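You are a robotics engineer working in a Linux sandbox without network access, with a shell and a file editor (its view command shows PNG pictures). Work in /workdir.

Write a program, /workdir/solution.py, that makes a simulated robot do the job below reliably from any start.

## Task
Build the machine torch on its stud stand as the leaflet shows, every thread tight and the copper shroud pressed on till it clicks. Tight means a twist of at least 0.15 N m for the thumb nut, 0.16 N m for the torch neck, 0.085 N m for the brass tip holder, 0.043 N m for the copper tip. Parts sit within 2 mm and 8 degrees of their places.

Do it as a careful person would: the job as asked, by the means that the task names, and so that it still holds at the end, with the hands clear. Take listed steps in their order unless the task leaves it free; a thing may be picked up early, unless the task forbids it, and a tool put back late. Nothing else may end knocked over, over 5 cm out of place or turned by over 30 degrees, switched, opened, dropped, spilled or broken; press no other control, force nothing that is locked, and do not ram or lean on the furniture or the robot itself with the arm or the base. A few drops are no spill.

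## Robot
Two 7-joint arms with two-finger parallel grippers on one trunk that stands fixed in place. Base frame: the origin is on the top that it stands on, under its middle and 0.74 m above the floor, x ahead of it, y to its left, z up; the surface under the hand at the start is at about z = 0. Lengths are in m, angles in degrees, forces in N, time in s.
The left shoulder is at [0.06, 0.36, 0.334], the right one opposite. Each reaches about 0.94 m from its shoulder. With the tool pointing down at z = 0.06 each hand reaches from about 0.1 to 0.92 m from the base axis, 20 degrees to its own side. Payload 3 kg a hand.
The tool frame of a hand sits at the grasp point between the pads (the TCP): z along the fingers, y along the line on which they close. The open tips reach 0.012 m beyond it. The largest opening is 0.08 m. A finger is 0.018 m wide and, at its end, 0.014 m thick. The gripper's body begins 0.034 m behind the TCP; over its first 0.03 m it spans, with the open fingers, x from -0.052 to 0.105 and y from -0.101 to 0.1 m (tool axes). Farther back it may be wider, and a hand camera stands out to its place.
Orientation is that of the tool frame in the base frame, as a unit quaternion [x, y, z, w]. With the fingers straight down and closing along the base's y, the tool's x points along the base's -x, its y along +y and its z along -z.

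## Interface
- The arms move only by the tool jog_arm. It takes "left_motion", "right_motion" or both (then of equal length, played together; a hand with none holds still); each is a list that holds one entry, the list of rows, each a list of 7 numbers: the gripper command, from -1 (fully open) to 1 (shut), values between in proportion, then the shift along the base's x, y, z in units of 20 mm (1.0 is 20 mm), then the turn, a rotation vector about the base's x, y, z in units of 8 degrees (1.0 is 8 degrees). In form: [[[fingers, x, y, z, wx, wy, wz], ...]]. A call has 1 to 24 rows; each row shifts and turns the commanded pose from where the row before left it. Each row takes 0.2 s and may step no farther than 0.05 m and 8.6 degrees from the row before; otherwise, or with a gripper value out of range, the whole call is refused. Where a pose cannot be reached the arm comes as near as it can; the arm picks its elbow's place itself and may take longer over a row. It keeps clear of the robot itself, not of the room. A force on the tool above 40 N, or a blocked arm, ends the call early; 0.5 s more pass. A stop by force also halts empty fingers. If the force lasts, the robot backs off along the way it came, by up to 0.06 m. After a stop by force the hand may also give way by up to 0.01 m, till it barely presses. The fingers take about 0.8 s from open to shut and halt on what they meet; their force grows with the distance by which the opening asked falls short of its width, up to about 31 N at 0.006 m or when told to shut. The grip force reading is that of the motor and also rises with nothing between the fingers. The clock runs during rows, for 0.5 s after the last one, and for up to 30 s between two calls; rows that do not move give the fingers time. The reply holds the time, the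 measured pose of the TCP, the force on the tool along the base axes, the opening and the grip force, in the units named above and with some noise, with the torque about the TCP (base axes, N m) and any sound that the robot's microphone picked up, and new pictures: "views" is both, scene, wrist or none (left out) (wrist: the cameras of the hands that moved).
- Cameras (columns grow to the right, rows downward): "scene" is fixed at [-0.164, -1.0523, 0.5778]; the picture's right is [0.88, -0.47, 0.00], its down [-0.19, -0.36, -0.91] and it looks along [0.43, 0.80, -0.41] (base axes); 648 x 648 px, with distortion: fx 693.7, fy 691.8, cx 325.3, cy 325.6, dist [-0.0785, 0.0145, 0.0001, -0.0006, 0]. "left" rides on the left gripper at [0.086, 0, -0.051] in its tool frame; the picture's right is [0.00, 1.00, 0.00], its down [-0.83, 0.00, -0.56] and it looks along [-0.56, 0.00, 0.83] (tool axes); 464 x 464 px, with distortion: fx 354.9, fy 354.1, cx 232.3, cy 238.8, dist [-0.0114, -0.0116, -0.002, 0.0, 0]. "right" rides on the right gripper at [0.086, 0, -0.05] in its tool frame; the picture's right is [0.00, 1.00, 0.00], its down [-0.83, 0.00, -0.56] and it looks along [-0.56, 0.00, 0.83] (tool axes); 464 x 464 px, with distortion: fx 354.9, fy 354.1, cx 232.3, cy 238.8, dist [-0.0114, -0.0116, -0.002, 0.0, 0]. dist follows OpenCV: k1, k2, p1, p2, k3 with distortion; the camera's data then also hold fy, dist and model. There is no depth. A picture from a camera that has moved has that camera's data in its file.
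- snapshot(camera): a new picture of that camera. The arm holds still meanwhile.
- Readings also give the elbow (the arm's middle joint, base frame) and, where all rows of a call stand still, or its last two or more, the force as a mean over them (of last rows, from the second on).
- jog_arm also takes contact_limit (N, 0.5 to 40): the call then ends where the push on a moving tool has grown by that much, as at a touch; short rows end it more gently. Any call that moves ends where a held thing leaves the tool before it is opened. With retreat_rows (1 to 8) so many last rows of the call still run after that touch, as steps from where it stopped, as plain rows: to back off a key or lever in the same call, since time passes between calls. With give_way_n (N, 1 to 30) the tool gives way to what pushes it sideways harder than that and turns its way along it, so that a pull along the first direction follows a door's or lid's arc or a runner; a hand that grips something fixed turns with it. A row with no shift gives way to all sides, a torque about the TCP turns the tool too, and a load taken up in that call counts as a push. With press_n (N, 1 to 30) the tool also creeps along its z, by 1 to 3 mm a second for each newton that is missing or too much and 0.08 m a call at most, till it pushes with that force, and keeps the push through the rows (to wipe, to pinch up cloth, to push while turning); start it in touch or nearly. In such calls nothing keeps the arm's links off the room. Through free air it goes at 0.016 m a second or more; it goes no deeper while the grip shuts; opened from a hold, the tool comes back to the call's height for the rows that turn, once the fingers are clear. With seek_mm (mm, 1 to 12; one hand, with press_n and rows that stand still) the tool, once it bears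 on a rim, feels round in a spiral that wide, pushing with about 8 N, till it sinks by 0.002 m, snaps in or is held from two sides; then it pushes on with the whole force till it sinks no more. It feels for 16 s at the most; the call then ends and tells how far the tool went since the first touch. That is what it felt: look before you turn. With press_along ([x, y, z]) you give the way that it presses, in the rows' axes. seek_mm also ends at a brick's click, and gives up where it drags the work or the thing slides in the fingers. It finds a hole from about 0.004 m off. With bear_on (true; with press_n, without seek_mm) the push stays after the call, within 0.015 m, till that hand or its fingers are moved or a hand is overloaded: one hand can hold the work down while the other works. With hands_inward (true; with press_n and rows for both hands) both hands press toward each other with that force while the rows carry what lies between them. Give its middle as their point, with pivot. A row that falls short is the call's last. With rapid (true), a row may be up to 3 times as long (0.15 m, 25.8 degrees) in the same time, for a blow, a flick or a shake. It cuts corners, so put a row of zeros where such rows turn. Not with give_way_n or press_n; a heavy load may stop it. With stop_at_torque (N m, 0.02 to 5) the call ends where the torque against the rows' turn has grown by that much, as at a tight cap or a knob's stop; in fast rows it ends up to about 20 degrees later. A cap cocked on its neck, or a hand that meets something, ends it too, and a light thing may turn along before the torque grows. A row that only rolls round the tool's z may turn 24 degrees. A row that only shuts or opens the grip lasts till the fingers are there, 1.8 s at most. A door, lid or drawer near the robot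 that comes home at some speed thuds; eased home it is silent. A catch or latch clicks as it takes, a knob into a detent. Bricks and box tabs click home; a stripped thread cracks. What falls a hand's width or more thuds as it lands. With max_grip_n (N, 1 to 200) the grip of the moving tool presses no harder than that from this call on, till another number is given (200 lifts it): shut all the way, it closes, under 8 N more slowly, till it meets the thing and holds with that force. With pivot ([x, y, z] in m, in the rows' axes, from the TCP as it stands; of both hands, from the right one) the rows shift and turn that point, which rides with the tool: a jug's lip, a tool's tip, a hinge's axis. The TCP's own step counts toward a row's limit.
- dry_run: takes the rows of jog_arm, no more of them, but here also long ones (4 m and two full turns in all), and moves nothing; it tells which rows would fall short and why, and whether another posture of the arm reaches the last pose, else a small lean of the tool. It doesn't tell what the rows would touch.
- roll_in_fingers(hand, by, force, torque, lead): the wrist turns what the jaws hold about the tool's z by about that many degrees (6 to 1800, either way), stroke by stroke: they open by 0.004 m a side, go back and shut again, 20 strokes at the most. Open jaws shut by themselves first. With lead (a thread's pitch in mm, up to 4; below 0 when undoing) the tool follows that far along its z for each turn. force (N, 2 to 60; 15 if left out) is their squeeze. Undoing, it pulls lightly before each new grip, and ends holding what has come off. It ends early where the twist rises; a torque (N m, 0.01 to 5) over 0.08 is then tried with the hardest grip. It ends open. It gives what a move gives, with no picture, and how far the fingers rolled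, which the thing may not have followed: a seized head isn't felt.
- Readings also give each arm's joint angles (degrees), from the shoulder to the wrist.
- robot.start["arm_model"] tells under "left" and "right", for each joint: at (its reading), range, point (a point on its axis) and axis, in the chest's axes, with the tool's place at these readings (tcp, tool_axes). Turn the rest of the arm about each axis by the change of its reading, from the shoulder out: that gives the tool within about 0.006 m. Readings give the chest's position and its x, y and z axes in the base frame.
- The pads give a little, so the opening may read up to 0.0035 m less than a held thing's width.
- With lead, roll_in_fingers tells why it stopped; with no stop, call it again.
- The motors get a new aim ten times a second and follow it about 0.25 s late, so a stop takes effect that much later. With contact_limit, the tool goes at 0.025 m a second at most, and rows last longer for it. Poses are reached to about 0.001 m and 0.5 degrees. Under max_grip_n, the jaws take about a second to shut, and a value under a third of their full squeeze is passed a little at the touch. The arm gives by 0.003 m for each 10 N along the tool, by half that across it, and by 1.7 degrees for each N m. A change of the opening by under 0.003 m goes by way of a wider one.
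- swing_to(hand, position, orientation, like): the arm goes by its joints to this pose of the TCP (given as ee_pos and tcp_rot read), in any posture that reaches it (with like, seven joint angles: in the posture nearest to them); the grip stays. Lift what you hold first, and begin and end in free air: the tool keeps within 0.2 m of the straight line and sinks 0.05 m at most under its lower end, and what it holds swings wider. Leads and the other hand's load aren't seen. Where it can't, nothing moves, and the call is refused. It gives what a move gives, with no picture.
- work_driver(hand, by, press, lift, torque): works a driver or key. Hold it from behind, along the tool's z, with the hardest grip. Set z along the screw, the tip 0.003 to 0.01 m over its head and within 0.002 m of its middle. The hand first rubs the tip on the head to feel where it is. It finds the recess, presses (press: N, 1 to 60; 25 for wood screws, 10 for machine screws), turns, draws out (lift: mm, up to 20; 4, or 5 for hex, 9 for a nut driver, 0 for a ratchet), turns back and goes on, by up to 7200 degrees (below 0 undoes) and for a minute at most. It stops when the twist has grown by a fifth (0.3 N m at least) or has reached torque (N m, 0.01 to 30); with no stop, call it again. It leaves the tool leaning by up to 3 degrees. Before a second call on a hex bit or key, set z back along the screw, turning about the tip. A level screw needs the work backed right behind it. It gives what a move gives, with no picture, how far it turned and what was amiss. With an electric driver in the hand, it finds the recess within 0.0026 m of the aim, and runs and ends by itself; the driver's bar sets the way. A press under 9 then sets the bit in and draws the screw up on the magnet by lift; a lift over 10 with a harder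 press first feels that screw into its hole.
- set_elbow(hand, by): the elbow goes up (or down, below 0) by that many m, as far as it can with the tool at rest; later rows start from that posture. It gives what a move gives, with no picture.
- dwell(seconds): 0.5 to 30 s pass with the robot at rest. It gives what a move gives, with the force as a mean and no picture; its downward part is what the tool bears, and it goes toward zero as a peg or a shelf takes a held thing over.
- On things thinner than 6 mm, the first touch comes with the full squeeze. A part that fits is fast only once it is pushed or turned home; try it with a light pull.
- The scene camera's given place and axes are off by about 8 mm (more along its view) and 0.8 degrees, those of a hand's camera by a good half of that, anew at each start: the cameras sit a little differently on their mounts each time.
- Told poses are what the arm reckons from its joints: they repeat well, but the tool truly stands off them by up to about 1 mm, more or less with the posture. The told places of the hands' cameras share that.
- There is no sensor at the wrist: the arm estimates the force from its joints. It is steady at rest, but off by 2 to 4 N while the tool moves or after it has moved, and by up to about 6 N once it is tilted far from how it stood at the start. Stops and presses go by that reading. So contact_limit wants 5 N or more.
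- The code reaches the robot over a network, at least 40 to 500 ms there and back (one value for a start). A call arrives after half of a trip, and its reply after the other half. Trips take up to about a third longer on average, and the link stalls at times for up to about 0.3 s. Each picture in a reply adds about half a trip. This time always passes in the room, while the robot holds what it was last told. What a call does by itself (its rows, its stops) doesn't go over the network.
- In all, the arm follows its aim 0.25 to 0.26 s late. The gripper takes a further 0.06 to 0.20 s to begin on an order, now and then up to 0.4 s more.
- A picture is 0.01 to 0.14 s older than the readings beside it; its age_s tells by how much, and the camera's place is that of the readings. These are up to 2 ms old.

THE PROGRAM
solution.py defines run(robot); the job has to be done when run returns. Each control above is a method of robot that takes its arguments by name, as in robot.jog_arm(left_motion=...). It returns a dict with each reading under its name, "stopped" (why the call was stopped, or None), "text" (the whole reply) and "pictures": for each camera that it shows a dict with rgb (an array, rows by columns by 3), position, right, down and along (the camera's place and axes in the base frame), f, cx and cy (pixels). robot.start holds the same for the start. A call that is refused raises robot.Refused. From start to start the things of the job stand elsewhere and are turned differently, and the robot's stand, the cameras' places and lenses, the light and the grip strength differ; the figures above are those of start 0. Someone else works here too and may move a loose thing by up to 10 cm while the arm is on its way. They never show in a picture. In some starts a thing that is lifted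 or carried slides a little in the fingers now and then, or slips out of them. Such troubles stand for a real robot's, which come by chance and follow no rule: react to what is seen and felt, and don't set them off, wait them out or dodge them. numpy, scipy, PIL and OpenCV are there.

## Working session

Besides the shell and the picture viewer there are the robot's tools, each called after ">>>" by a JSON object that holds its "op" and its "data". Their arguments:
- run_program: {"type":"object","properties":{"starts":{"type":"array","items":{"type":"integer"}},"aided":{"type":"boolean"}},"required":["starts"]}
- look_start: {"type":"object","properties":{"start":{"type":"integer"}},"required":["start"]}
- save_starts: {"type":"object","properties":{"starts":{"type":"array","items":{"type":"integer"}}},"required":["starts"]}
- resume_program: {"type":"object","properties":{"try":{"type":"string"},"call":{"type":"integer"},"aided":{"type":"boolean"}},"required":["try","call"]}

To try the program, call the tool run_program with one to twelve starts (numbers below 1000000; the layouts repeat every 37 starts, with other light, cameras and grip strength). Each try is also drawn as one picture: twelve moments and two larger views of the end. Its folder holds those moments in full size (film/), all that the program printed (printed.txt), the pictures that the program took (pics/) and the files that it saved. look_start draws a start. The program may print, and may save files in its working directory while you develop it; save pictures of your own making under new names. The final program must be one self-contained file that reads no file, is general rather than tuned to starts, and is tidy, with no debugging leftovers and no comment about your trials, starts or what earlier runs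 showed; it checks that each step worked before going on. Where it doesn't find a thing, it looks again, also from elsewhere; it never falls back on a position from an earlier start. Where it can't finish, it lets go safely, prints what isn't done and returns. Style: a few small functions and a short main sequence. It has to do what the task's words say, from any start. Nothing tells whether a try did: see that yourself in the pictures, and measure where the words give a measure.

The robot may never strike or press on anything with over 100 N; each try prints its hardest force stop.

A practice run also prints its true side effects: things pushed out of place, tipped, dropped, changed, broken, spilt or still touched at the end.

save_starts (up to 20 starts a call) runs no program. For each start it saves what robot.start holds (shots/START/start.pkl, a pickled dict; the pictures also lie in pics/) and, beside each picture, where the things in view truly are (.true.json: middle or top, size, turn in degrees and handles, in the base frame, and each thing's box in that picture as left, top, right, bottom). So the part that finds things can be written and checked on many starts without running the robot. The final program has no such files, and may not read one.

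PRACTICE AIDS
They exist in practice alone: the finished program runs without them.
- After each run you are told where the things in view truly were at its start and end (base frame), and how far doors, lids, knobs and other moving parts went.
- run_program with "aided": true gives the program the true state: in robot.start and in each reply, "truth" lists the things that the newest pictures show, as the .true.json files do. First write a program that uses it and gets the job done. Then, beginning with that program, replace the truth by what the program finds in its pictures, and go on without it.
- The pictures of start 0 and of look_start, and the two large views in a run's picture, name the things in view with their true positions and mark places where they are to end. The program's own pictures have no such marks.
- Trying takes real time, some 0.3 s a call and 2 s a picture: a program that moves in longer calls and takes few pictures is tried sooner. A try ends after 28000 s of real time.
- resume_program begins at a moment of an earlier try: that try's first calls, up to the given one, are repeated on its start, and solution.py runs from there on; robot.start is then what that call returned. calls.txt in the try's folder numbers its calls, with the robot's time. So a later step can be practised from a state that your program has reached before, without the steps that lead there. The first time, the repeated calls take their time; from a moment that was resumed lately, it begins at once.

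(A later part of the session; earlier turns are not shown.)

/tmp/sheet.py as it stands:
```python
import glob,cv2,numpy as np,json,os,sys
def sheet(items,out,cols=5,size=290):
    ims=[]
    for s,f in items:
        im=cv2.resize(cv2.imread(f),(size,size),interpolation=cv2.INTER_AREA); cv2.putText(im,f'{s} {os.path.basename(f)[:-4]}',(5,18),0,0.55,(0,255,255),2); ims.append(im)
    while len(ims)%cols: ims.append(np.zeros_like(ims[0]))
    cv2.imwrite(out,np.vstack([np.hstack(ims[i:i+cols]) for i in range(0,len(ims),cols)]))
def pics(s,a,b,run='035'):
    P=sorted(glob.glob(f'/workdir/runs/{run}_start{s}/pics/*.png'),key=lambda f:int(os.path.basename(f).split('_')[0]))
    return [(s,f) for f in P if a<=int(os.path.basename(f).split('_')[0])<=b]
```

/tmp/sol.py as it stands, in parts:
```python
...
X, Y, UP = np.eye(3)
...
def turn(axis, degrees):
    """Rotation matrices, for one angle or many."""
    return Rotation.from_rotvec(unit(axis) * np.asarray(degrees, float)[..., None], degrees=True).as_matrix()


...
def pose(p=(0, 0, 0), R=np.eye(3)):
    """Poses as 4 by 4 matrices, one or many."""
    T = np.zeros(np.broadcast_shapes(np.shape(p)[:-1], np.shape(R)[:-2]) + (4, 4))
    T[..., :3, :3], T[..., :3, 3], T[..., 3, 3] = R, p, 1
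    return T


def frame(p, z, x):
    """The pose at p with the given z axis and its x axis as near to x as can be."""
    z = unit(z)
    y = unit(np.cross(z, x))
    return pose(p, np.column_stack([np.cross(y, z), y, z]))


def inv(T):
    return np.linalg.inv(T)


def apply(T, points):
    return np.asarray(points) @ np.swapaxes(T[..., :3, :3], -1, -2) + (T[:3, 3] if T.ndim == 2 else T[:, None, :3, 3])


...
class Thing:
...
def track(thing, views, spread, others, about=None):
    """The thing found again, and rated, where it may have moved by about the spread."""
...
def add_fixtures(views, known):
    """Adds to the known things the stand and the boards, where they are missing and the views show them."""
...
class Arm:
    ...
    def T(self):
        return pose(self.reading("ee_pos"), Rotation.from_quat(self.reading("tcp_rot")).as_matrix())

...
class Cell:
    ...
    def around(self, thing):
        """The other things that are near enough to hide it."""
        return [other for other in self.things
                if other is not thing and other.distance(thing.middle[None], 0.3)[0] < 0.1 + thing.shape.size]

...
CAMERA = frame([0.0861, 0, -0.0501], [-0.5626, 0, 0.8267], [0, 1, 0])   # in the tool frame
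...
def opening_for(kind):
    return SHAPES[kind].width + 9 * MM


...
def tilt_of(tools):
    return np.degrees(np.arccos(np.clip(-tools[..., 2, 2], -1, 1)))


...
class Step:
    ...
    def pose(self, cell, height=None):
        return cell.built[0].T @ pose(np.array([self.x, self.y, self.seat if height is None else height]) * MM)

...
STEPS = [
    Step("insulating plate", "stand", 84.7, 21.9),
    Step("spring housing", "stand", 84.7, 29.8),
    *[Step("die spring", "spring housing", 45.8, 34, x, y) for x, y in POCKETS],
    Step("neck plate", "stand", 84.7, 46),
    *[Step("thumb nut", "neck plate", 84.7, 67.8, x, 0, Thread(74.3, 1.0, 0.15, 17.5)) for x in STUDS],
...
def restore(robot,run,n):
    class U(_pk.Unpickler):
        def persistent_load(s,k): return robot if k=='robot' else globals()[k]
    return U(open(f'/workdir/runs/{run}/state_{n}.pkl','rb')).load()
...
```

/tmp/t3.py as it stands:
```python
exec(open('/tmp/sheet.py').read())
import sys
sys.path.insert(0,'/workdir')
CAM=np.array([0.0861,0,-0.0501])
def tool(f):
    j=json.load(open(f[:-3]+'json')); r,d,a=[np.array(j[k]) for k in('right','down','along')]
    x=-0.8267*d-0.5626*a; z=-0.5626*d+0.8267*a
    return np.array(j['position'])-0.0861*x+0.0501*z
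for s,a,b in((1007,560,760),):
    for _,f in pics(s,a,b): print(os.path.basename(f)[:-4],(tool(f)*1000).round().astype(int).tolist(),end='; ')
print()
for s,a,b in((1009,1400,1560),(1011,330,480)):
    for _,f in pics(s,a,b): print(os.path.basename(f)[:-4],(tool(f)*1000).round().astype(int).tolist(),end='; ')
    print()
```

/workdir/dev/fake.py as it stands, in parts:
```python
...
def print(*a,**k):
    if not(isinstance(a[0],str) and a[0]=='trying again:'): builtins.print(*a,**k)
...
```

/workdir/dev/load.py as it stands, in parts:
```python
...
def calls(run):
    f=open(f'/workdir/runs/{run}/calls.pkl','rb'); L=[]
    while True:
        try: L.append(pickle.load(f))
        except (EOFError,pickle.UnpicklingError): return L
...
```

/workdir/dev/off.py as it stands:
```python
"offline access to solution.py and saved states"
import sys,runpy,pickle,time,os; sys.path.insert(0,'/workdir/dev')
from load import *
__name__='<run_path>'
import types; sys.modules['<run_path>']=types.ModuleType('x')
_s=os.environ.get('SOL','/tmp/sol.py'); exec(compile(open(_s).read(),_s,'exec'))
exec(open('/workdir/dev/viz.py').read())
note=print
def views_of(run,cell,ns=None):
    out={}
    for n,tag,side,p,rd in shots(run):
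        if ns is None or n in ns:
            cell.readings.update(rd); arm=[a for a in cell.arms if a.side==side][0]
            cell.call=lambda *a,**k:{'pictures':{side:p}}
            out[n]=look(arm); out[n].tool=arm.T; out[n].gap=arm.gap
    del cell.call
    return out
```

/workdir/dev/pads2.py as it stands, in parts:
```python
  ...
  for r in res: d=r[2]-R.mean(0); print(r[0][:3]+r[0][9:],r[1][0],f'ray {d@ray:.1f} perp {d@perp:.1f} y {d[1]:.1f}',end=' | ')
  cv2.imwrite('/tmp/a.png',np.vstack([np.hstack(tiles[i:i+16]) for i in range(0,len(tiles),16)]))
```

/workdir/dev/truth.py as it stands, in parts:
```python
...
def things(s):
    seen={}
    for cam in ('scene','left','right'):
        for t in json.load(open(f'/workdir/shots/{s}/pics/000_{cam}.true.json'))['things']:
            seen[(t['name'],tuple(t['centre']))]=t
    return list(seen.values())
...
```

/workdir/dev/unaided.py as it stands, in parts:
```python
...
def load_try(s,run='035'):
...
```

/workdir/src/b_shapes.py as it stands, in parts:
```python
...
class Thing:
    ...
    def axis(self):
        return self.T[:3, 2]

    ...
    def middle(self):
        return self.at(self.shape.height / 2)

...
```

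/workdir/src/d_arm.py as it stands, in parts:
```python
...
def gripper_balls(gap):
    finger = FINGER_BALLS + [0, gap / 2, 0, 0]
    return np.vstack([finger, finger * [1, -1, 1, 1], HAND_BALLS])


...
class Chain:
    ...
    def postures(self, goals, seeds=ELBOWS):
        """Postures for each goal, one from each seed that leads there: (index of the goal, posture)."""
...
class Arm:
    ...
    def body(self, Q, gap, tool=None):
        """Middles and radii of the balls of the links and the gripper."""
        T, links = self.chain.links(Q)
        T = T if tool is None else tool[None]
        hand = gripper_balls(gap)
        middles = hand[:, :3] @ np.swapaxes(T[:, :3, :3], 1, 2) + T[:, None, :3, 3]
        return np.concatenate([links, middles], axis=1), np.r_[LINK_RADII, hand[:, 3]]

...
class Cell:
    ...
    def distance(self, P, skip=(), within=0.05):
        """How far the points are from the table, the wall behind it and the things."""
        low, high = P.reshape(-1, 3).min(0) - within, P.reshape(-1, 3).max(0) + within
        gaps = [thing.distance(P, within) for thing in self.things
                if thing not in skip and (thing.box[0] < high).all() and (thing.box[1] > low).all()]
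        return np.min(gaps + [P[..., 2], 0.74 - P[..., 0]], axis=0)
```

View /tmp/fin.png

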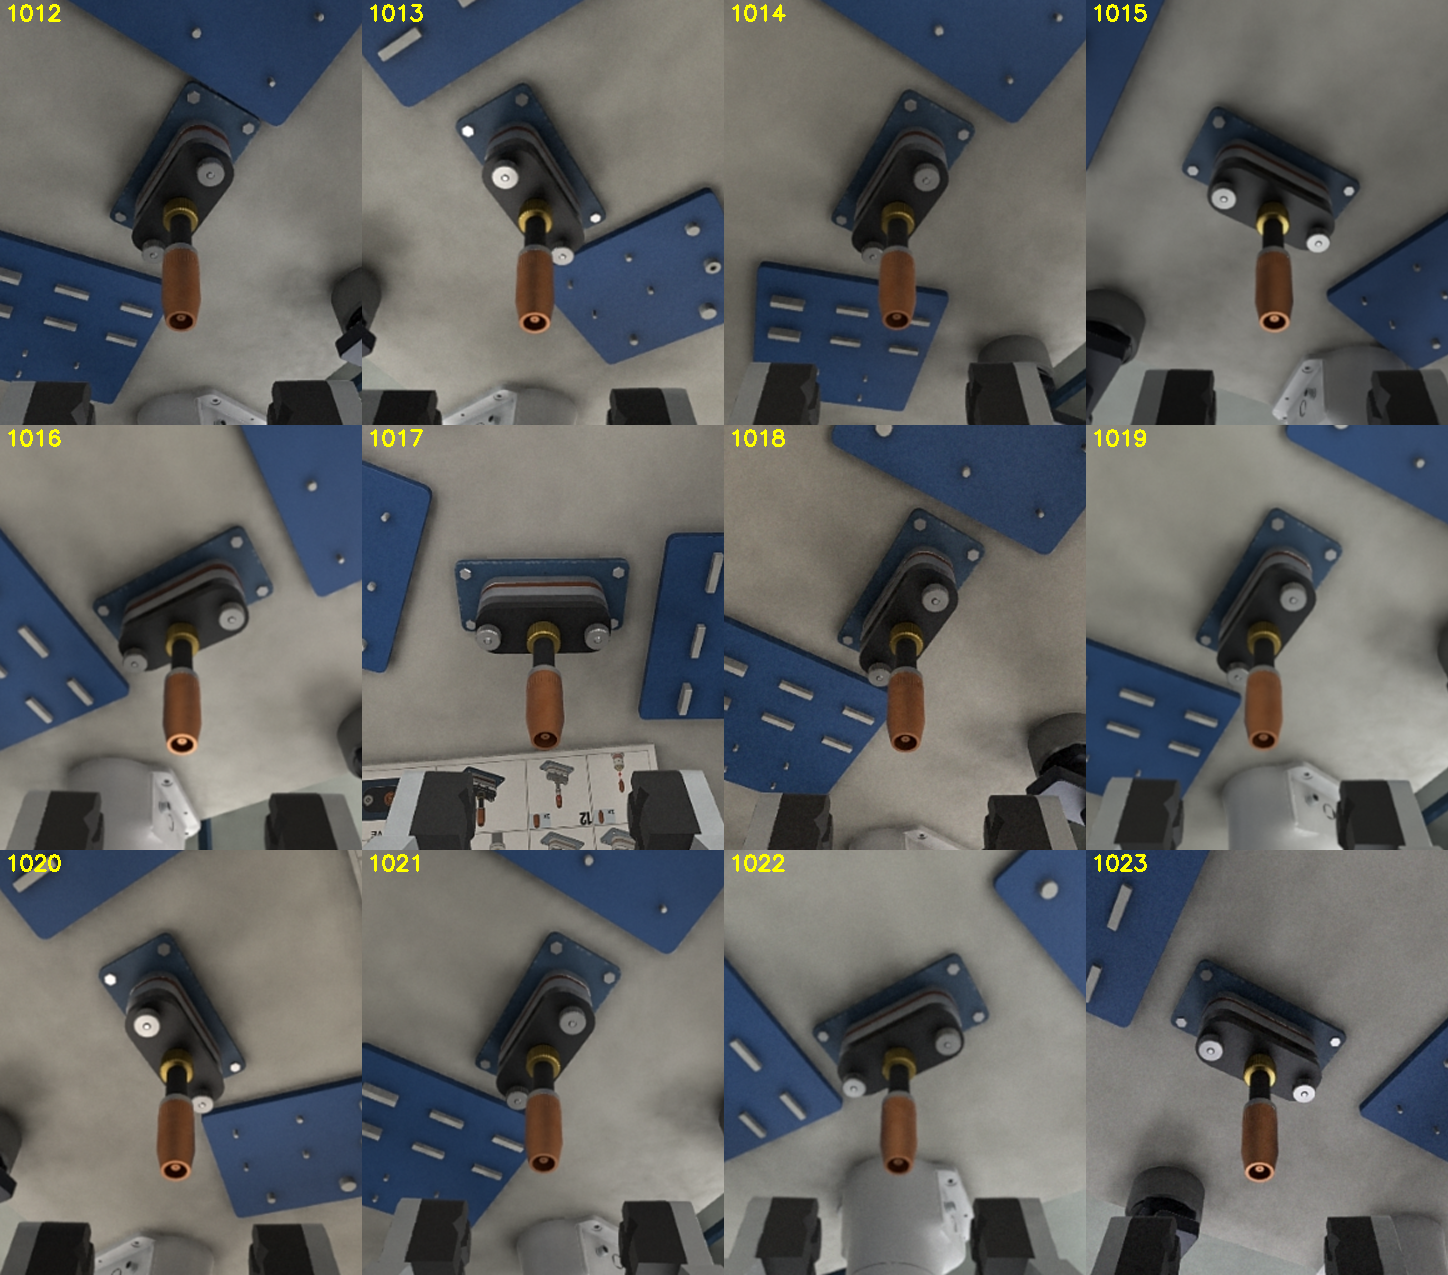

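View /tmp/hid_ab.png

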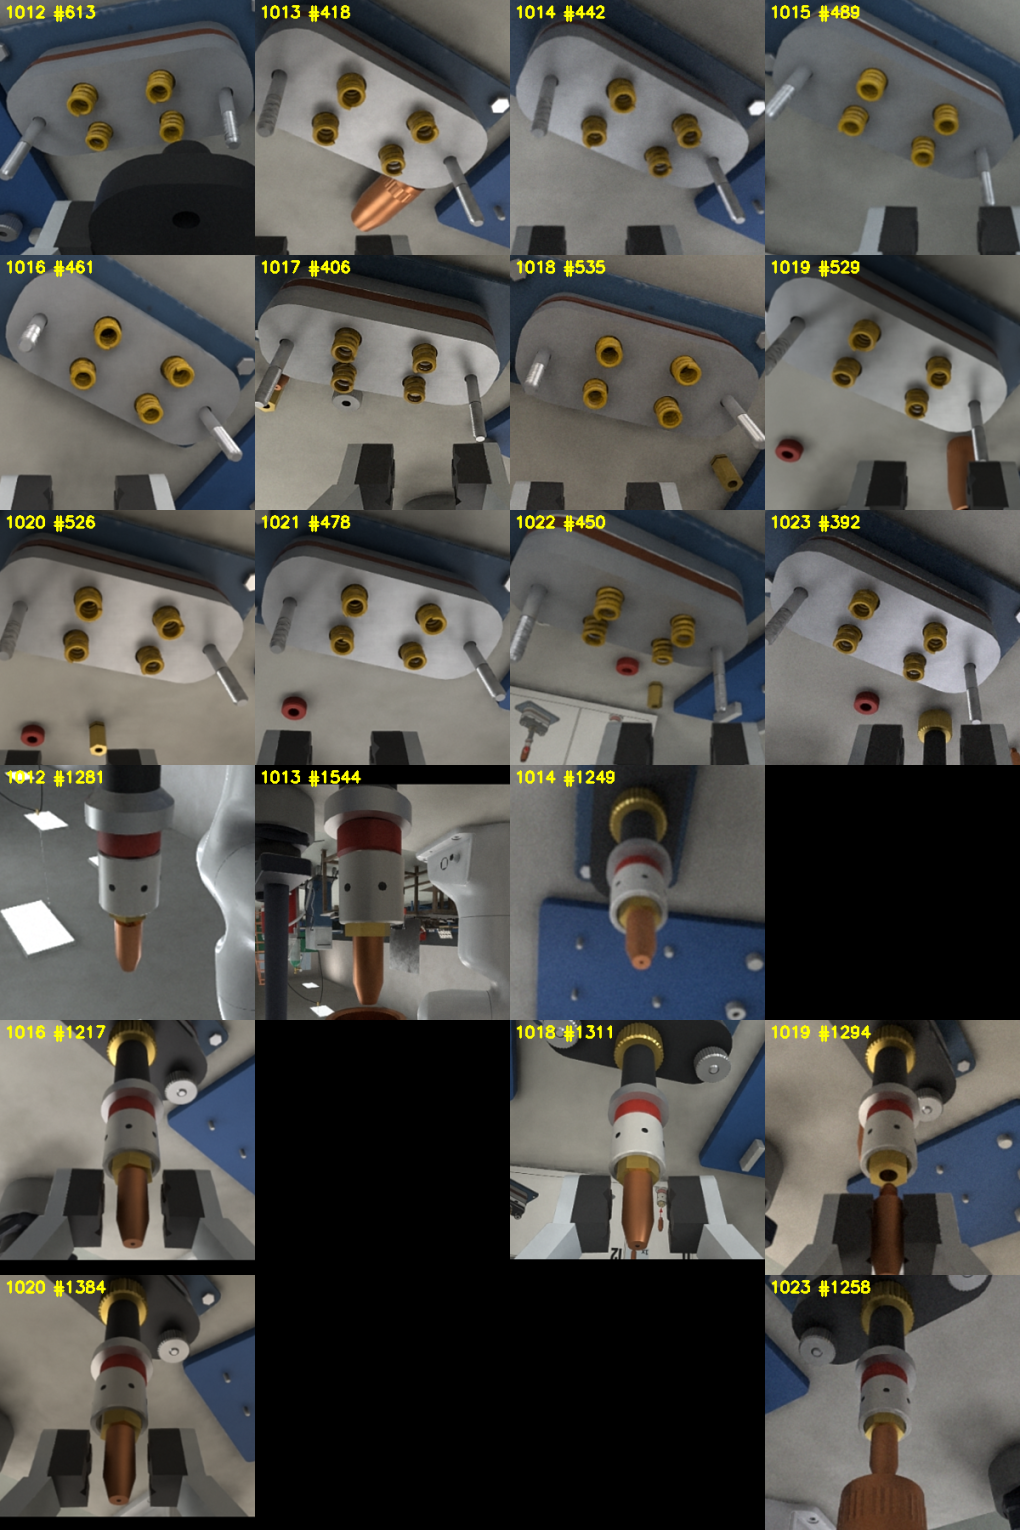

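```bash
cd /workdir && cat > /tmp/t6.py <<'E'
exec(open('/tmp/t3.py').read().split('for s,a,b')[0])
items=[]
for s,y in((1015,-.08),(1017,.12),(1021,.02),(1022,.22)):
    c=[p for p in pics(s,900,2000,'036') if np.linalg.norm(tool(p[1])-[0.29,y,0.187])<0.005]
    items.append(c[-1])
sheet(items,'/tmp/a.png',4,350)
ims=[]
for _,f in pics(1013,1064,1145,'036')+pics(1013,1170,1207,'036'):
    im=cv2.resize(cv2.imread(f)[300:464,150:314],(200,200),interpolation=cv2.INTER_CUBIC); cv2.putText(im,os.path.basename(f)[:4],(5,18),0,0.55,(0,255,255),2); ims.append(im)
cv2.imwrite('/tmp/s1.png',np.vstack([cv2.imread('/tmp/a.png')]+[np.hstack(ims[i:i+7]) for i in (0,7,14)]))
E
python /tmp/t6.py; cat > /tmp/t7.py <<'E'
exec(open('/workdir/dev/unaided.py').read())
cell,view,ns,sv,known=load_try(1013,'036')
add_fixtures(sv,known); cell.things=known; cell.built=[t for t in known if t.kind=='stand']
for st in STEPS[:11]: cell.things.append(Thing(st.kind,st.pose(cell)))
op=opening_for('brass tip holder')
for n in [n for n in ns if 1064<=n<=1145 or 1170<=n<=1207]:
    v=view(n,op); best=None
    for yaw in (0,15,30,45):
        t=Thing('brass tip holder',STEPS[11].pose(cell)@pose([0,0.001,0.001],turn(UP,yaw))); o=cell.around(t)
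        s=track(t,[v],(1,1,1.5,0.001,0.001,15),o)
        if best is None or s.score>best.score: best=s
    yw=lambda T:math.degrees(math.atan2(T[1,0],T[0,0]))
    print(n,'hand yaw',round(yw(v.tool),1),'hex',round(yw(best.T)%60,1),'z',round(best.T[2,3]*1000,1),round(best.score,2))
E
timeout 200 python /tmp/t7.py; python - <<'E'
L=[l.split() for l in open('/workdir/runs/036_start1013/calls.txt')]
print(' '.join(f"{l[0]}:{float(l[1])-float(p[1]):.1f}{l[3][0]}" for p,l in zip(L[985:],L[986:1140])))
E
```

```text
1064 hand yaw 70.3 hex 9.3 z 151.4 0.84
1070 hand yaw 69.9 hex 4.2 z 150.9 0.85
1076 hand yaw 70.0 hex 11.6 z 150.3 0.91
1082 hand yaw 70.7 hex 30.9 z 149.6 0.92
1089 hand yaw 70.1 hex 5.7 z 149.0 0.86
1095 hand yaw 70.1 hex 4.8 z 149.1 0.84
1101 hand yaw 70.1 hex 3.9 z 149.1 0.78
1107 hand yaw 70.1 hex 57.1 z 149.0 0.89
1114 hand yaw 69.8 hex 56.1 z 149.1 0.93
1121 hand yaw 70.4 hex 55.0 z 148.9 0.9
1127 hand yaw 69.9 hex 54.1 z 149.1 0.92
1133 hand yaw 70.0 hex 53.8 z 149.0 0.92
1139 hand yaw 69.9 hex 51.1 z 149.0 0.94
1145 hand yaw 69.9 hex 50.6 z 149.0 0.92
1170 hand yaw 52.1 hex 49.8 z 149.2 0.9
1176 hand yaw 52.3 hex 46.5 z 149.1 0.9
1182 hand yaw 51.8 hex 48.2 z 149.2 0.89
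1188 hand yaw 51.7 hex 49.8 z 149.4 0.91
1194 hand yaw 51.3 hex 49.3 z 149.0 0.87
1200 hand yaw 51.4 hex 48.9 z 149.2 0.88
1207 hand yaw 51.3 hex 46.7 z 149.3 0.89
987:1.0j 988:0.5s 989:1.9j 990:0.4s 991:2.3j 992:1.4j 993:2.0j 994:2.9j 995:1.3j 996:3.1j 997:0.5s 998:1.4j 999:2.0j 1000:3.0j 1001:1.7j 1002:2.9j 1003:0.5s 1004:1.5j 1005:1.8j 1006:3.0j 1007:1.3j 1008:3.2j 1009:0.5s 1010:1.5j 1011:1.9j 1012:2.9j 1013:1.8j 1014:2.9j 1015:0.4s 1016:2.3j 1017:1.2j 1018:1.9j 1019:3.4j 1020:1.4j 1021:3.4j 1022:0.4s 1023:1.6j 1024:1.9j 1025:3.0j 1026:1.3j 1027:3.2j 1028:0.4s 1029:1.5j 1030:1.9j 1031:3.5j 1032:1.3j 1033:3.1j 1034:0.5s 1035:1.7j 1036:1.7j 1037:6.5j 1038:1.9j 1039:2.2j 1040:0.4s 1041:1.7j 1042:2.1j 1043:6.1j 1044:1.4j 1045:2.1j 1046:0.4s 1047:1.8j 1048:2.0j 1049:5.9j 1050:4.5j 1051:1.4j 1052:3.0j 1053:0.5s 1054:1.7j 1055:2.0j 1056:6.1j 1057:1.3j 1058:2.2j 1059:0.5s 1060:1.9j 1061:2.1j 1062:5.7j 1063:1.7j 1064:2.1j 1065:0.4s 1066:1.9j 1067:2.1j 1068:7.0j 1069:1.7j 1070:2.1j 1071:0.4s 1072:1.9j 1073:2.3j 1074:5.7j 1075:1.3j 1076:2.2j 1077:0.4s 1078:1.8j 1079:1.4j 1080:1.4j 1081:1.9s 1082:0.5s 1083:3.8s 1084:0.4s 1085:2.5j 1086:2.9s 1087:1.1j 1088:3.0s 1089:0.4s 1090:3.3s 1091:1.1j 1092:0.4s 1093:1.8j 1094:0.4s 1095:2.3j 1096:1.4j 1097:1.9j 1098:3.0j 1099:2.3j 1100:3.2j 1101:0.4s 1102:1.5j 1103:1.9j 1104:3.0j 1105:2.0j 1106:3.1j 1107:0.4s 1108:1.4j 1109:1.9j 1110:3.5j 1111:2.2j 1112:3.1j 1113:0.5s 1114:1.5j 1115:2.1j 1116:6.5j 1117:1.4j 1118:2.1j 1119:0.4s 1120:1.5j 1121:2.0j 1122:6.2j 1123:1.6j 1124:2.1j 1125:0.4s 1126:1.5j 1127:2.1j 1128:6.2j 1129:1.4j 1130:2.1j 1131:0.4s 1132:1.5j 1133:2.1j 1134:2.8j 1135:4.5j 1136:1.4j 1137:2.1j 1138:0.5s 1139:1.4j 1140:2.2j
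```

View /tmp/s1.png

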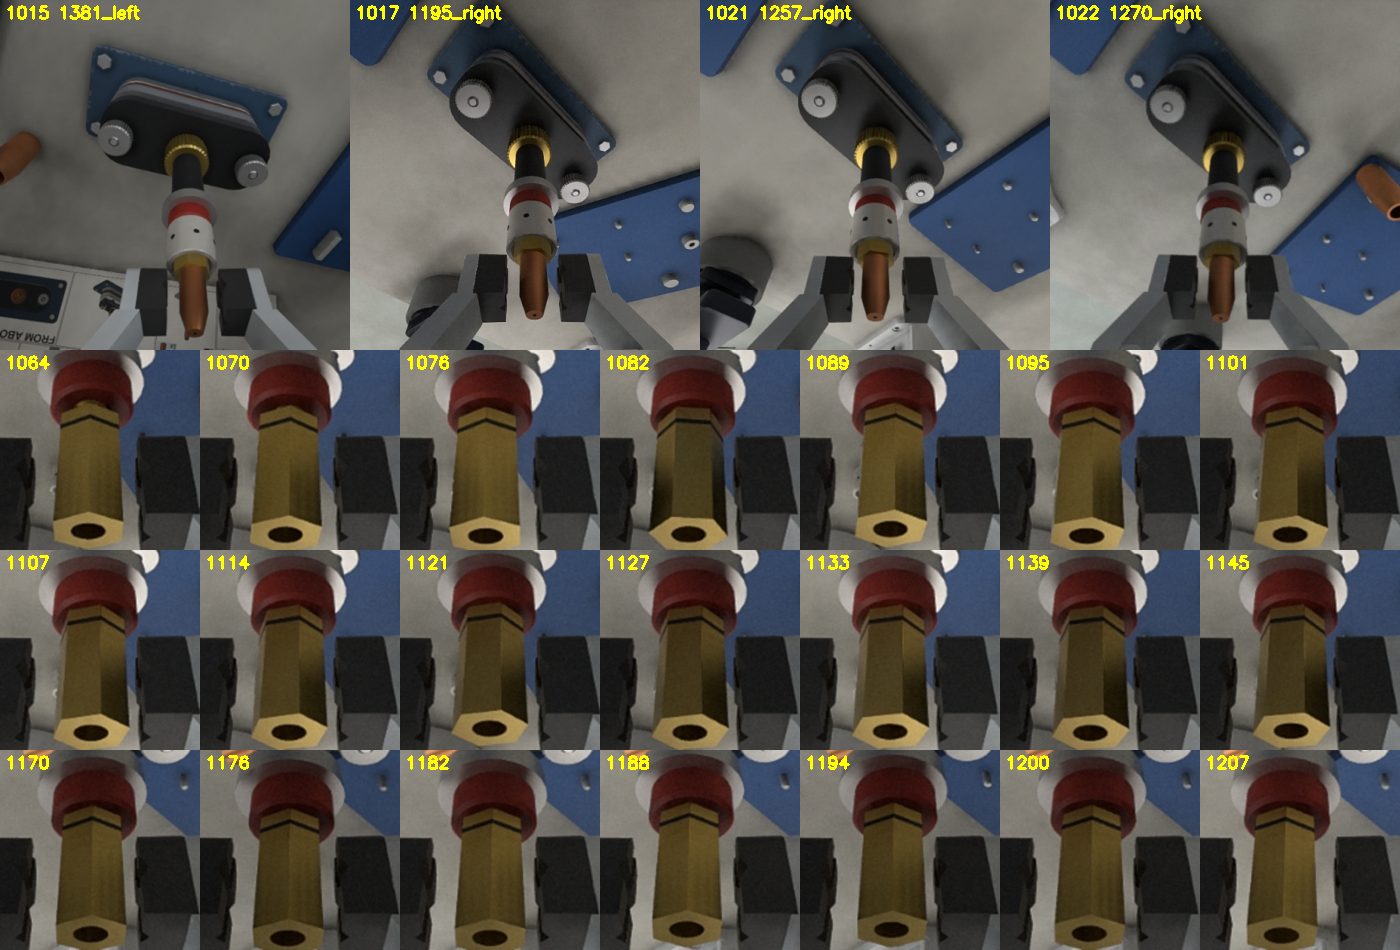

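View /workdir/runs/036_start1022/film.png

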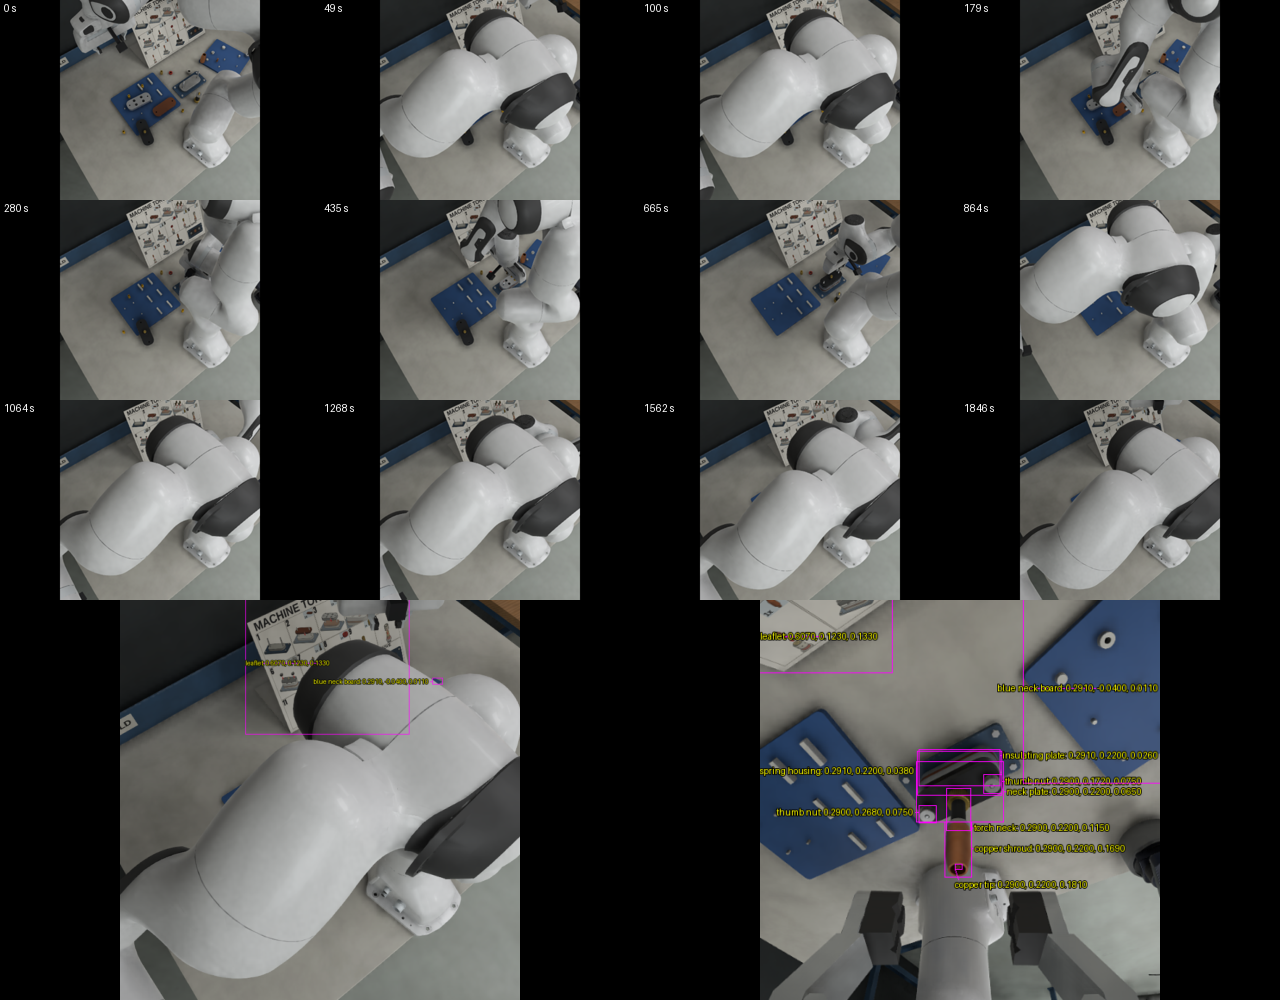

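```bash
cd /workdir && cat > /tmp/t8.py <<'E'
import cv2,glob,numpy as np
F=sorted(glob.glob('runs/036_start1022/film/*')); ims=[cv2.imread(f,0) for f in F]; print(ims[0].shape)
sift=cv2.SIFT_create(); h,w=ims[0].shape
mask=np.zeros_like(ims[0]); mask[:int(h*.3),int(w*.3):int(w*.72)]=255
k0,d0=sift.detectAndCompute(ims[-1],mask)
for f,im in zip(F,ims):
    k,d=sift.detectAndCompute(im,mask); m=[a for a,b in cv2.BFMatcher().knnMatch(d0,d,k=2) if a.distance<0.7*b.distance]
    D=np.array([np.subtract(k[a.trainIdx].pt,k0[a.queryIdx].pt) for a in m]); print(f[-12:],len(m),np.median(D,0).round(1) if len(m) else '')
E
python /tmp/t8.py; cat > /tmp/t9.py <<'E'
exec(open('/workdir/dev/unaided.py').read())
cell,view,ns,sv,known=load_try(1022,'036')
L=known[0]; print('leaflet',L.T[:3,3].round(3),L.axis.round(3),L.middle.round(3))
hand=gripper_balls(0.03)
for n in ns[14:]:
    f=glob.glob(f'/workdir/runs/036_start1022/pics/{n:03d}_*.json')[0]; j=json.load(open(f)); T=frame(j['position'],j['along'],j['right'])@inv(CAMERA)
    g=(L.distance(apply(T,hand[:,:3]),0.2)-hand[:,3]).min()
    if g<0.045: print(n,f[-10:-5],round(g*1000),(T[:3,3]*1000).round(),T[:3,2].round(2))
E
timeout 100 python /tmp/t9.py; grep -n '"leaflet' -A2 src/b_shapes.py; grep -n "def margin" -A8 src/d_arm.py;  grep -n "def leg_is_clear" -A22 src/d_arm.py; grep -n "def swing" -A22 src/d_arm.py
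```

```text
(400, 640)
lm/00_0s.png 38 [4.8 3.5]
m/01_49s.png 26 [5.  4.2]
/02_100s.png 25 [4.9 3.9]
/03_179s.png 39 [5.2 3.9]
/04_280s.png 46 [4.8 3.6]
/05_435s.png 24 [5.  4.2]
/06_665s.png 47 [5.  3.7]
/07_864s.png 18 [4.9 4.1]
08_1064s.png 56 [-0.  0.]
09_1268s.png 59 [-0.  0.]
10_1562s.png 89 [-0.  0.]
11_1846s.png 159 [0. 0.]
leaflet [0.574 0.119 0.13 ] [ 0.866  0.017 -0.499] [0.639 0.12  0.093]
117 _left 24 [367. 405.  91.] [-0.94  0.   -0.34]
711 _left 29 [338. 296. 115.] [-0.87 -0.5  -0.  ]
714 _left 25 [294. 270.  99.] [-0.87 -0.5  -0.  ]
722 _left 21 [346. 300.  82.] [-0.87 -0.5  -0.  ]
968 right 44 [405. 255.  44.] [ 0.  0. -1.]
1002 _left 35 [469. 237.  92.] [ 0.03 -0.01 -1.  ]
1006 _left 24 [464. 229.  91.] [ 0.15  0.09 -0.98]
1022 right 38 [469. 236.  97.] [-0. -0. -1.]
1025 right 44 [470. 235.  98.] [-0.  0. -1.]
1027 right 22 [469. 235.  52.] [ 0.  0. -1.]
1033 right 29 [469. 234.  67.] [-0.  0. -1.]
244:    "leaflet": Shape([slab("white", 0, 150, 300, 428, 2)]),
245-    "clutter": Shape([slab("white", 0, 110, 700, 1600, 2)]),
246:    "leaflet's strip": Shape([slab("white", 0, 290, 300, 1200, 2)]),
247-}
248-FIXTURES = ("stand", "neck board", "plate board")
266:    def margin(self, Q, other_q=None):
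267-        """By how much the postures keep clearer than a free move needs."""
268-        return np.minimum(self.room_gap(Q) - 0.026, self.robot_gap(Q, None, other_q) - 0.024)
269-
270-    def leg_is_clear(self, a, b):
271-        Q = np.linspace(a, b, 3 + int(np.abs(b - a).max() / 2.5))
272-        T = self.chain.forward(Q)[0]
273-        z, margin = T[:, 2, 3], self.margin(Q)
274-        from_end = [np.linalg.norm(T[:, :3, 3] - T[i, :3, 3], axis=1) for i in (0, -1)]
270:    def leg_is_clear(self, a, b):
271-        Q = np.linspace(a, b, 3 + int(np.abs(b - a).max() / 2.5))
272-        T = self.chain.forward(Q)[0]
273-        z, margin = T[:, 2, 3], self.margin(Q)
274-        from_end = [np.linalg.norm(T[:, :3, 3] - T[i, :3, 3], axis=1) for i in (0, -1)]
275-        need = np.minimum(0, np.minimum(margin[0] + 0.2 * from_end[0], margin[-1] + 0.2 * from_end[1]) - 0.002)
276-        return (margin >= need).all() and z.min() > min(z[0], z[-1]) - 0.04
277-
278-    def stations(self, q):
279-        """Postures above q, by way of which the arm may leave or reach it."""
280-        T = self.chain.forward(q)[0][0]
281-        toward = unit((self.foot + [0.35, 0, 0] - T[:3, 3]) * [1, 1, 0])
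282-        goals = np.array([shifted(T, h * (UP + k * toward)) for h in (0.04, 0.08, 0.14, 0.22, 0.32) for k in (0, 0.6)])
283-        trail, good = self.follow(np.tile(q, (len(goals), 1)), goals)
284-        raised = q - np.outer([8, 16, 30], np.eye(7)[1])
285-        return [s for s in (*trail[good, -1], *raised) if self.margin(s)[0] > 0 and self.leg_is_clear(q, s)]
286-
287-    def route(self, goal):
288-        """Postures that lead to the goal by clear legs, or None. Ways grow from both ends till two of them meet."""
289-        if self.leg_is_clear(self.q, goal):
290-            return [goal]
291-        outs, ins = ([[q]] + [[q, station] for station in self.stations(q)] for q in (self.q, goal))
292-        pairs = sorted(((i, j) for i in range(len(outs)) for j in range(len(ins))), key=lambda ij: max(ij) + sum(ij))
307:    def swing_to(self, q):
308-        """Tells whether the robot agreed to swing to the posture."""
309-        T = self.chain.forward(q)[0][0]
310-        try:
311-            reply = self.cell.call("swing_to", hand=self.side, position=T[:3, 3].tolist(), like=q.tolist(),
312-                                   orientation=Rotation.from_matrix(T[:3, :3]).as_quat().tolist())
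313-        except self.cell.robot.Refused:
314-            return False
315-        self.aim = self.T if reply["stopped"] else T
316-        self.check_load(reply)
317-        return True
318-
319:    def swing(self, end):
320-        """Goes by its joints straight to the posture, by rows where a swing is refused. Tells whether it got there."""
321-        legs = math.ceil(np.abs((end - self.q) / [50, 50, 50, 50, 70, 70, 150]).max())
322-        stops = np.linspace(self.q, end, 4 * legs + 1)[1:]
323-        while len(stops):
324-            done = next((n for n in range(min(4, len(stops)), 0, -1) if self.swing_to(stops[n - 1])), 0)
325-            goal, stops = self.chain.forward(stops[max(0, done - 1)])[0][0], stops[max(1, done):]
326-            if not done:
327-                self.slide(goal)
328-            if self.cell.readings["stopped"] or apart(self.T, goal)[0] > 0.01:
329-                return False
330-        return True
331-
332-    def travel(self, goal):
333-        """Swings to the posture by a clear way. Tells whether it got there."""
334-        route = self.route(goal)
335-        return route is not None and all(self.swing(end) for end in route)
336-
337-    def strain(self, Q):
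338-        """What speaks against each posture: a joint near its end, the elbow aside, the wrist turned over."""
339-        return np.maximum(0, 12 - self.chain.slack(Q)) / 12 + (Q[..., 2] / 60) ** 2 + (Q[..., 4] / 130) ** 2
340-
341-    def effort(self, Q):
```

```bash
cd /workdir && python - <<'E'
L=[l.split() for l in open('/workdir/runs/036_start1022/calls.txt')]
print(' '.join(f"{l[0]}@{float(l[1]):.0f}{l[3][:2]}" for l in L if 840<float(l[1])<1070))
E
cat > /tmp/t10.py <<'E'
exec(open('/workdir/dev/unaided.py').read())
cell,view,ns,sv,known=load_try(1022,'036')
L=known[0]; cell.readings.update(restore(None,'033_start222',94)[0].readings)
for n in ns:
    if 560<n<760:
        f=glob.glob(f'/workdir/runs/036_start1022/pics/{n:03d}_*.json')[0]; j=json.load(open(f)); T=frame(j['position'],j['along'],j['right'])@inv(CAMERA)
        arm=cell.arms['right' in f]; i,Q=arm.chain.postures(T[None]); P,r=arm.body(Q,0.03) if len(Q) else (None,None)
        g=sorted({int(round(x*1000)) for x in (L.distance(P,0.3)-r).min(1)}) if len(Q) else None
        if tilt_of(T)>20 or n>690: print(n,f[-10:-5],(T[:3,3]*1000).round(),T[:3,2].round(2),T[:3,0].round(2),g)
E
timeout 100 python /tmp/t10.py; python - <<'E'
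exec(open('/tmp/sheet.py').read())
sheet(pics(1022,670,745,'036')[:20],'/tmp/s1.png',5,280)
E
sed -n '/def ways_in/,/def margin/p' src/d_arm.py; sed -n '/def route/,/def swing_to/p' src/d_arm.py
```

```text
565@842sw 566@844sw 567@844sn 568@849jo 569@852sw 570@854sw 571@855sw 572@856jo 573@859sw 574@859sn 575@862sw 576@862jo 577@862sn 578@864jo 579@864sn 580@866jo 581@867jo 582@868jo 583@869jo 584@870jo 585@870sn 586@872jo 587@876sw 588@877sw 589@878jo 590@880jo 591@882jo 592@883jo 593@884jo 594@885jo 595@887sw 596@887sn 597@890sw 598@893sw 599@893sn 600@899sw 601@902sw 602@902jo 603@904sw 604@905sw 605@908sw 606@910sw 607@913sw 608@914sw 609@915jo 610@918sw 611@918sn 612@921sw 613@921jo 614@922sn 615@923jo 616@923sn 617@924jo 618@925jo 619@927jo 620@929jo 621@930jo 622@930sn 623@933sw 624@935sw 625@936sw 626@937jo 627@937sn 628@939jo 629@940jo 630@940sn 631@942jo 632@944jo 633@946jo 634@947jo 635@949jo 636@950jo 637@951jo 638@951sn 639@954sw 640@956sw 641@957jo 642@958sw 643@961sw 644@963sw 645@966sw 646@968sw 647@970sw 648@971jo 649@974sw 650@974sn 651@977sw 652@978jo 653@978sn 654@979jo 655@979sn 656@981jo 657@982jo 658@984jo 659@987jo 660@988jo 661@991jo 662@991sn 663@992jo 664@993jo 665@994jo 666@997jo 667@998jo 668@1001jo 669@1001sn 670@1002jo 671@1004jo 672@1007jo 673@1008jo 674@1011jo 675@1011sn 676@1012jo 677@1014jo 678@1016jo 679@1018jo 680@1020jo 681@1020sn 682@1022jo 683@1022jo 684@1024jo 685@1027jo 686@1028jo 687@1031jo 688@1031sn 689@1032jo 690@1034jo 691@1037jo 692@1038jo 693@1041jo 694@1041sn 695@1042jo 696@1044jo 697@1046jo 698@1048jo 699@1051jo 700@1051sn 701@1052jo 702@1054jo 703@1056jo 704@1058jo 705@1060jo 706@1060sn 707@1062jo 708@1062jo 709@1064jo 710@1067jo 711@1068jo
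695 _left [ 318. -196.   90.] [-0.  0. -1.] [-0.67  0.75  0.  ] [160]
698 _left [ 318. -197.   90.] [-0.  0. -1.] [-0.85 -0.52 -0.  ] [198]
700 _left [ 318. -196.   44.] [-0.    0.01 -1.  ] [-0.86 -0.51 -0.  ] [178]
706 _left [ 319. -196.   60.] [-0.  0. -1.] [-0.86 -0.51 -0.  ] [184]
711 _left [338. 296. 115.] [-0.87 -0.5  -0.  ] [-0.  0.  1.] [-55, -19, 5, 29]
714 _left [294. 270.  99.] [-0.87 -0.5  -0.  ] [-0.  0.  1.] [-36, 9, 25]
722 _left [346. 300.  82.] [-0.87 -0.5  -0.  ] [-0. -0.  1.] [-55, -45, -19, 20, 21]
735 right [291. 268. 166.] [-0. -0. -1.] [ 0.82 -0.57  0.  ] [200]
738 right [291. 268. 165.] [ 0.  0. -1.] [0.7  0.71 0.  ] [202]
740 right [291. 269. 121.] [ 0.  0. -1.] [0.7  0.71 0.  ] [185]
747 right [292. 269.  90.] [ 0. -0. -1.] [0.69 0.72 0.  ] [170]
754 right [291. 269.  90.] [ 0.  0. -1.] [0.7  0.71 0.01] [170]
    def ways_in(self, goals, starts, opening):
        """Postures at the starts from which the arm goes straight to the goals: (index of the goal, posture, cost)."""
        index, Q = self.chain.postures(goals)
        if not len(Q):
            return index, Q, np.zeros(0)
        trail, good = self.follow(Q, starts[index], 3)
        first, resting = trail[:, -1], self.other.rest(goals[0, :3, 3])
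        links = self.chain.links(Q)[1][:, TRUNK_LINKS:]
        room = (self.cell.distance(links, (), 0.1) - LINK_RADII[TRUNK_LINKS:]).min(1)
        near = np.minimum(self.robot_gap(Q, opening, resting), self.robot_gap(first, opening, resting))
        cost = self.effort(first) + np.maximum(0, 12 - self.chain.slack(Q)) / 6
        cost += np.maximum(0, 0.035 - near) * 150 * (1 + self.cell.mishaps)
        good &= (room > 0.008) & (near > GUARD) & (self.chain.slack(Q) > 3)
        return index[good], first[good], cost[good]

    def margin(self, Q, other_q=None):
    def route(self, goal):
        """Postures that lead to the goal by clear legs, or None. Ways grow from both ends till two of them meet."""
        if self.leg_is_clear(self.q, goal):
            return [goal]
        outs, ins = ([[q]] + [[q, station] for station in self.stations(q)] for q in (self.q, goal))
        pairs = sorted(((i, j) for i in range(len(outs)) for j in range(len(ins))), key=lambda ij: max(ij) + sum(ij))
        for i, j in pairs[1:40]:
            if self.leg_is_clear(outs[i][-1], ins[j][-1]):
                return outs[i][1:] + ins[j][::-1]
        rng, middle = np.random.default_rng(0), (self.q + goal) / 2 * [1, 0, 1, 0, 1, 0, 1] + [0, 0, 0, 100, 0, 70, 0]
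        for ways, others in [(outs, ins), (ins, outs)] * 100:
            way = ways[rng.integers(len(ways))]
            via = way[-1] + rng.random() * (rng.random(7) < 0.6) * (middle - way[-1] + rng.normal(0, 30, 7))
            if self.chain.slack(via) > 4 and self.margin(via)[0] > 0 and self.leg_is_clear(way[-1], via):
                ways.append(way + [via])
                nearest = min(others, key=lambda other: np.abs(other[-1] - via).sum())
                if self.leg_is_clear(via, nearest[-1]):
                    return ways[-1][1:] + nearest[::-1] if ways is outs else nearest[1:] + ways[-1][::-1]
        return None

    def swing_to(self, q):
```

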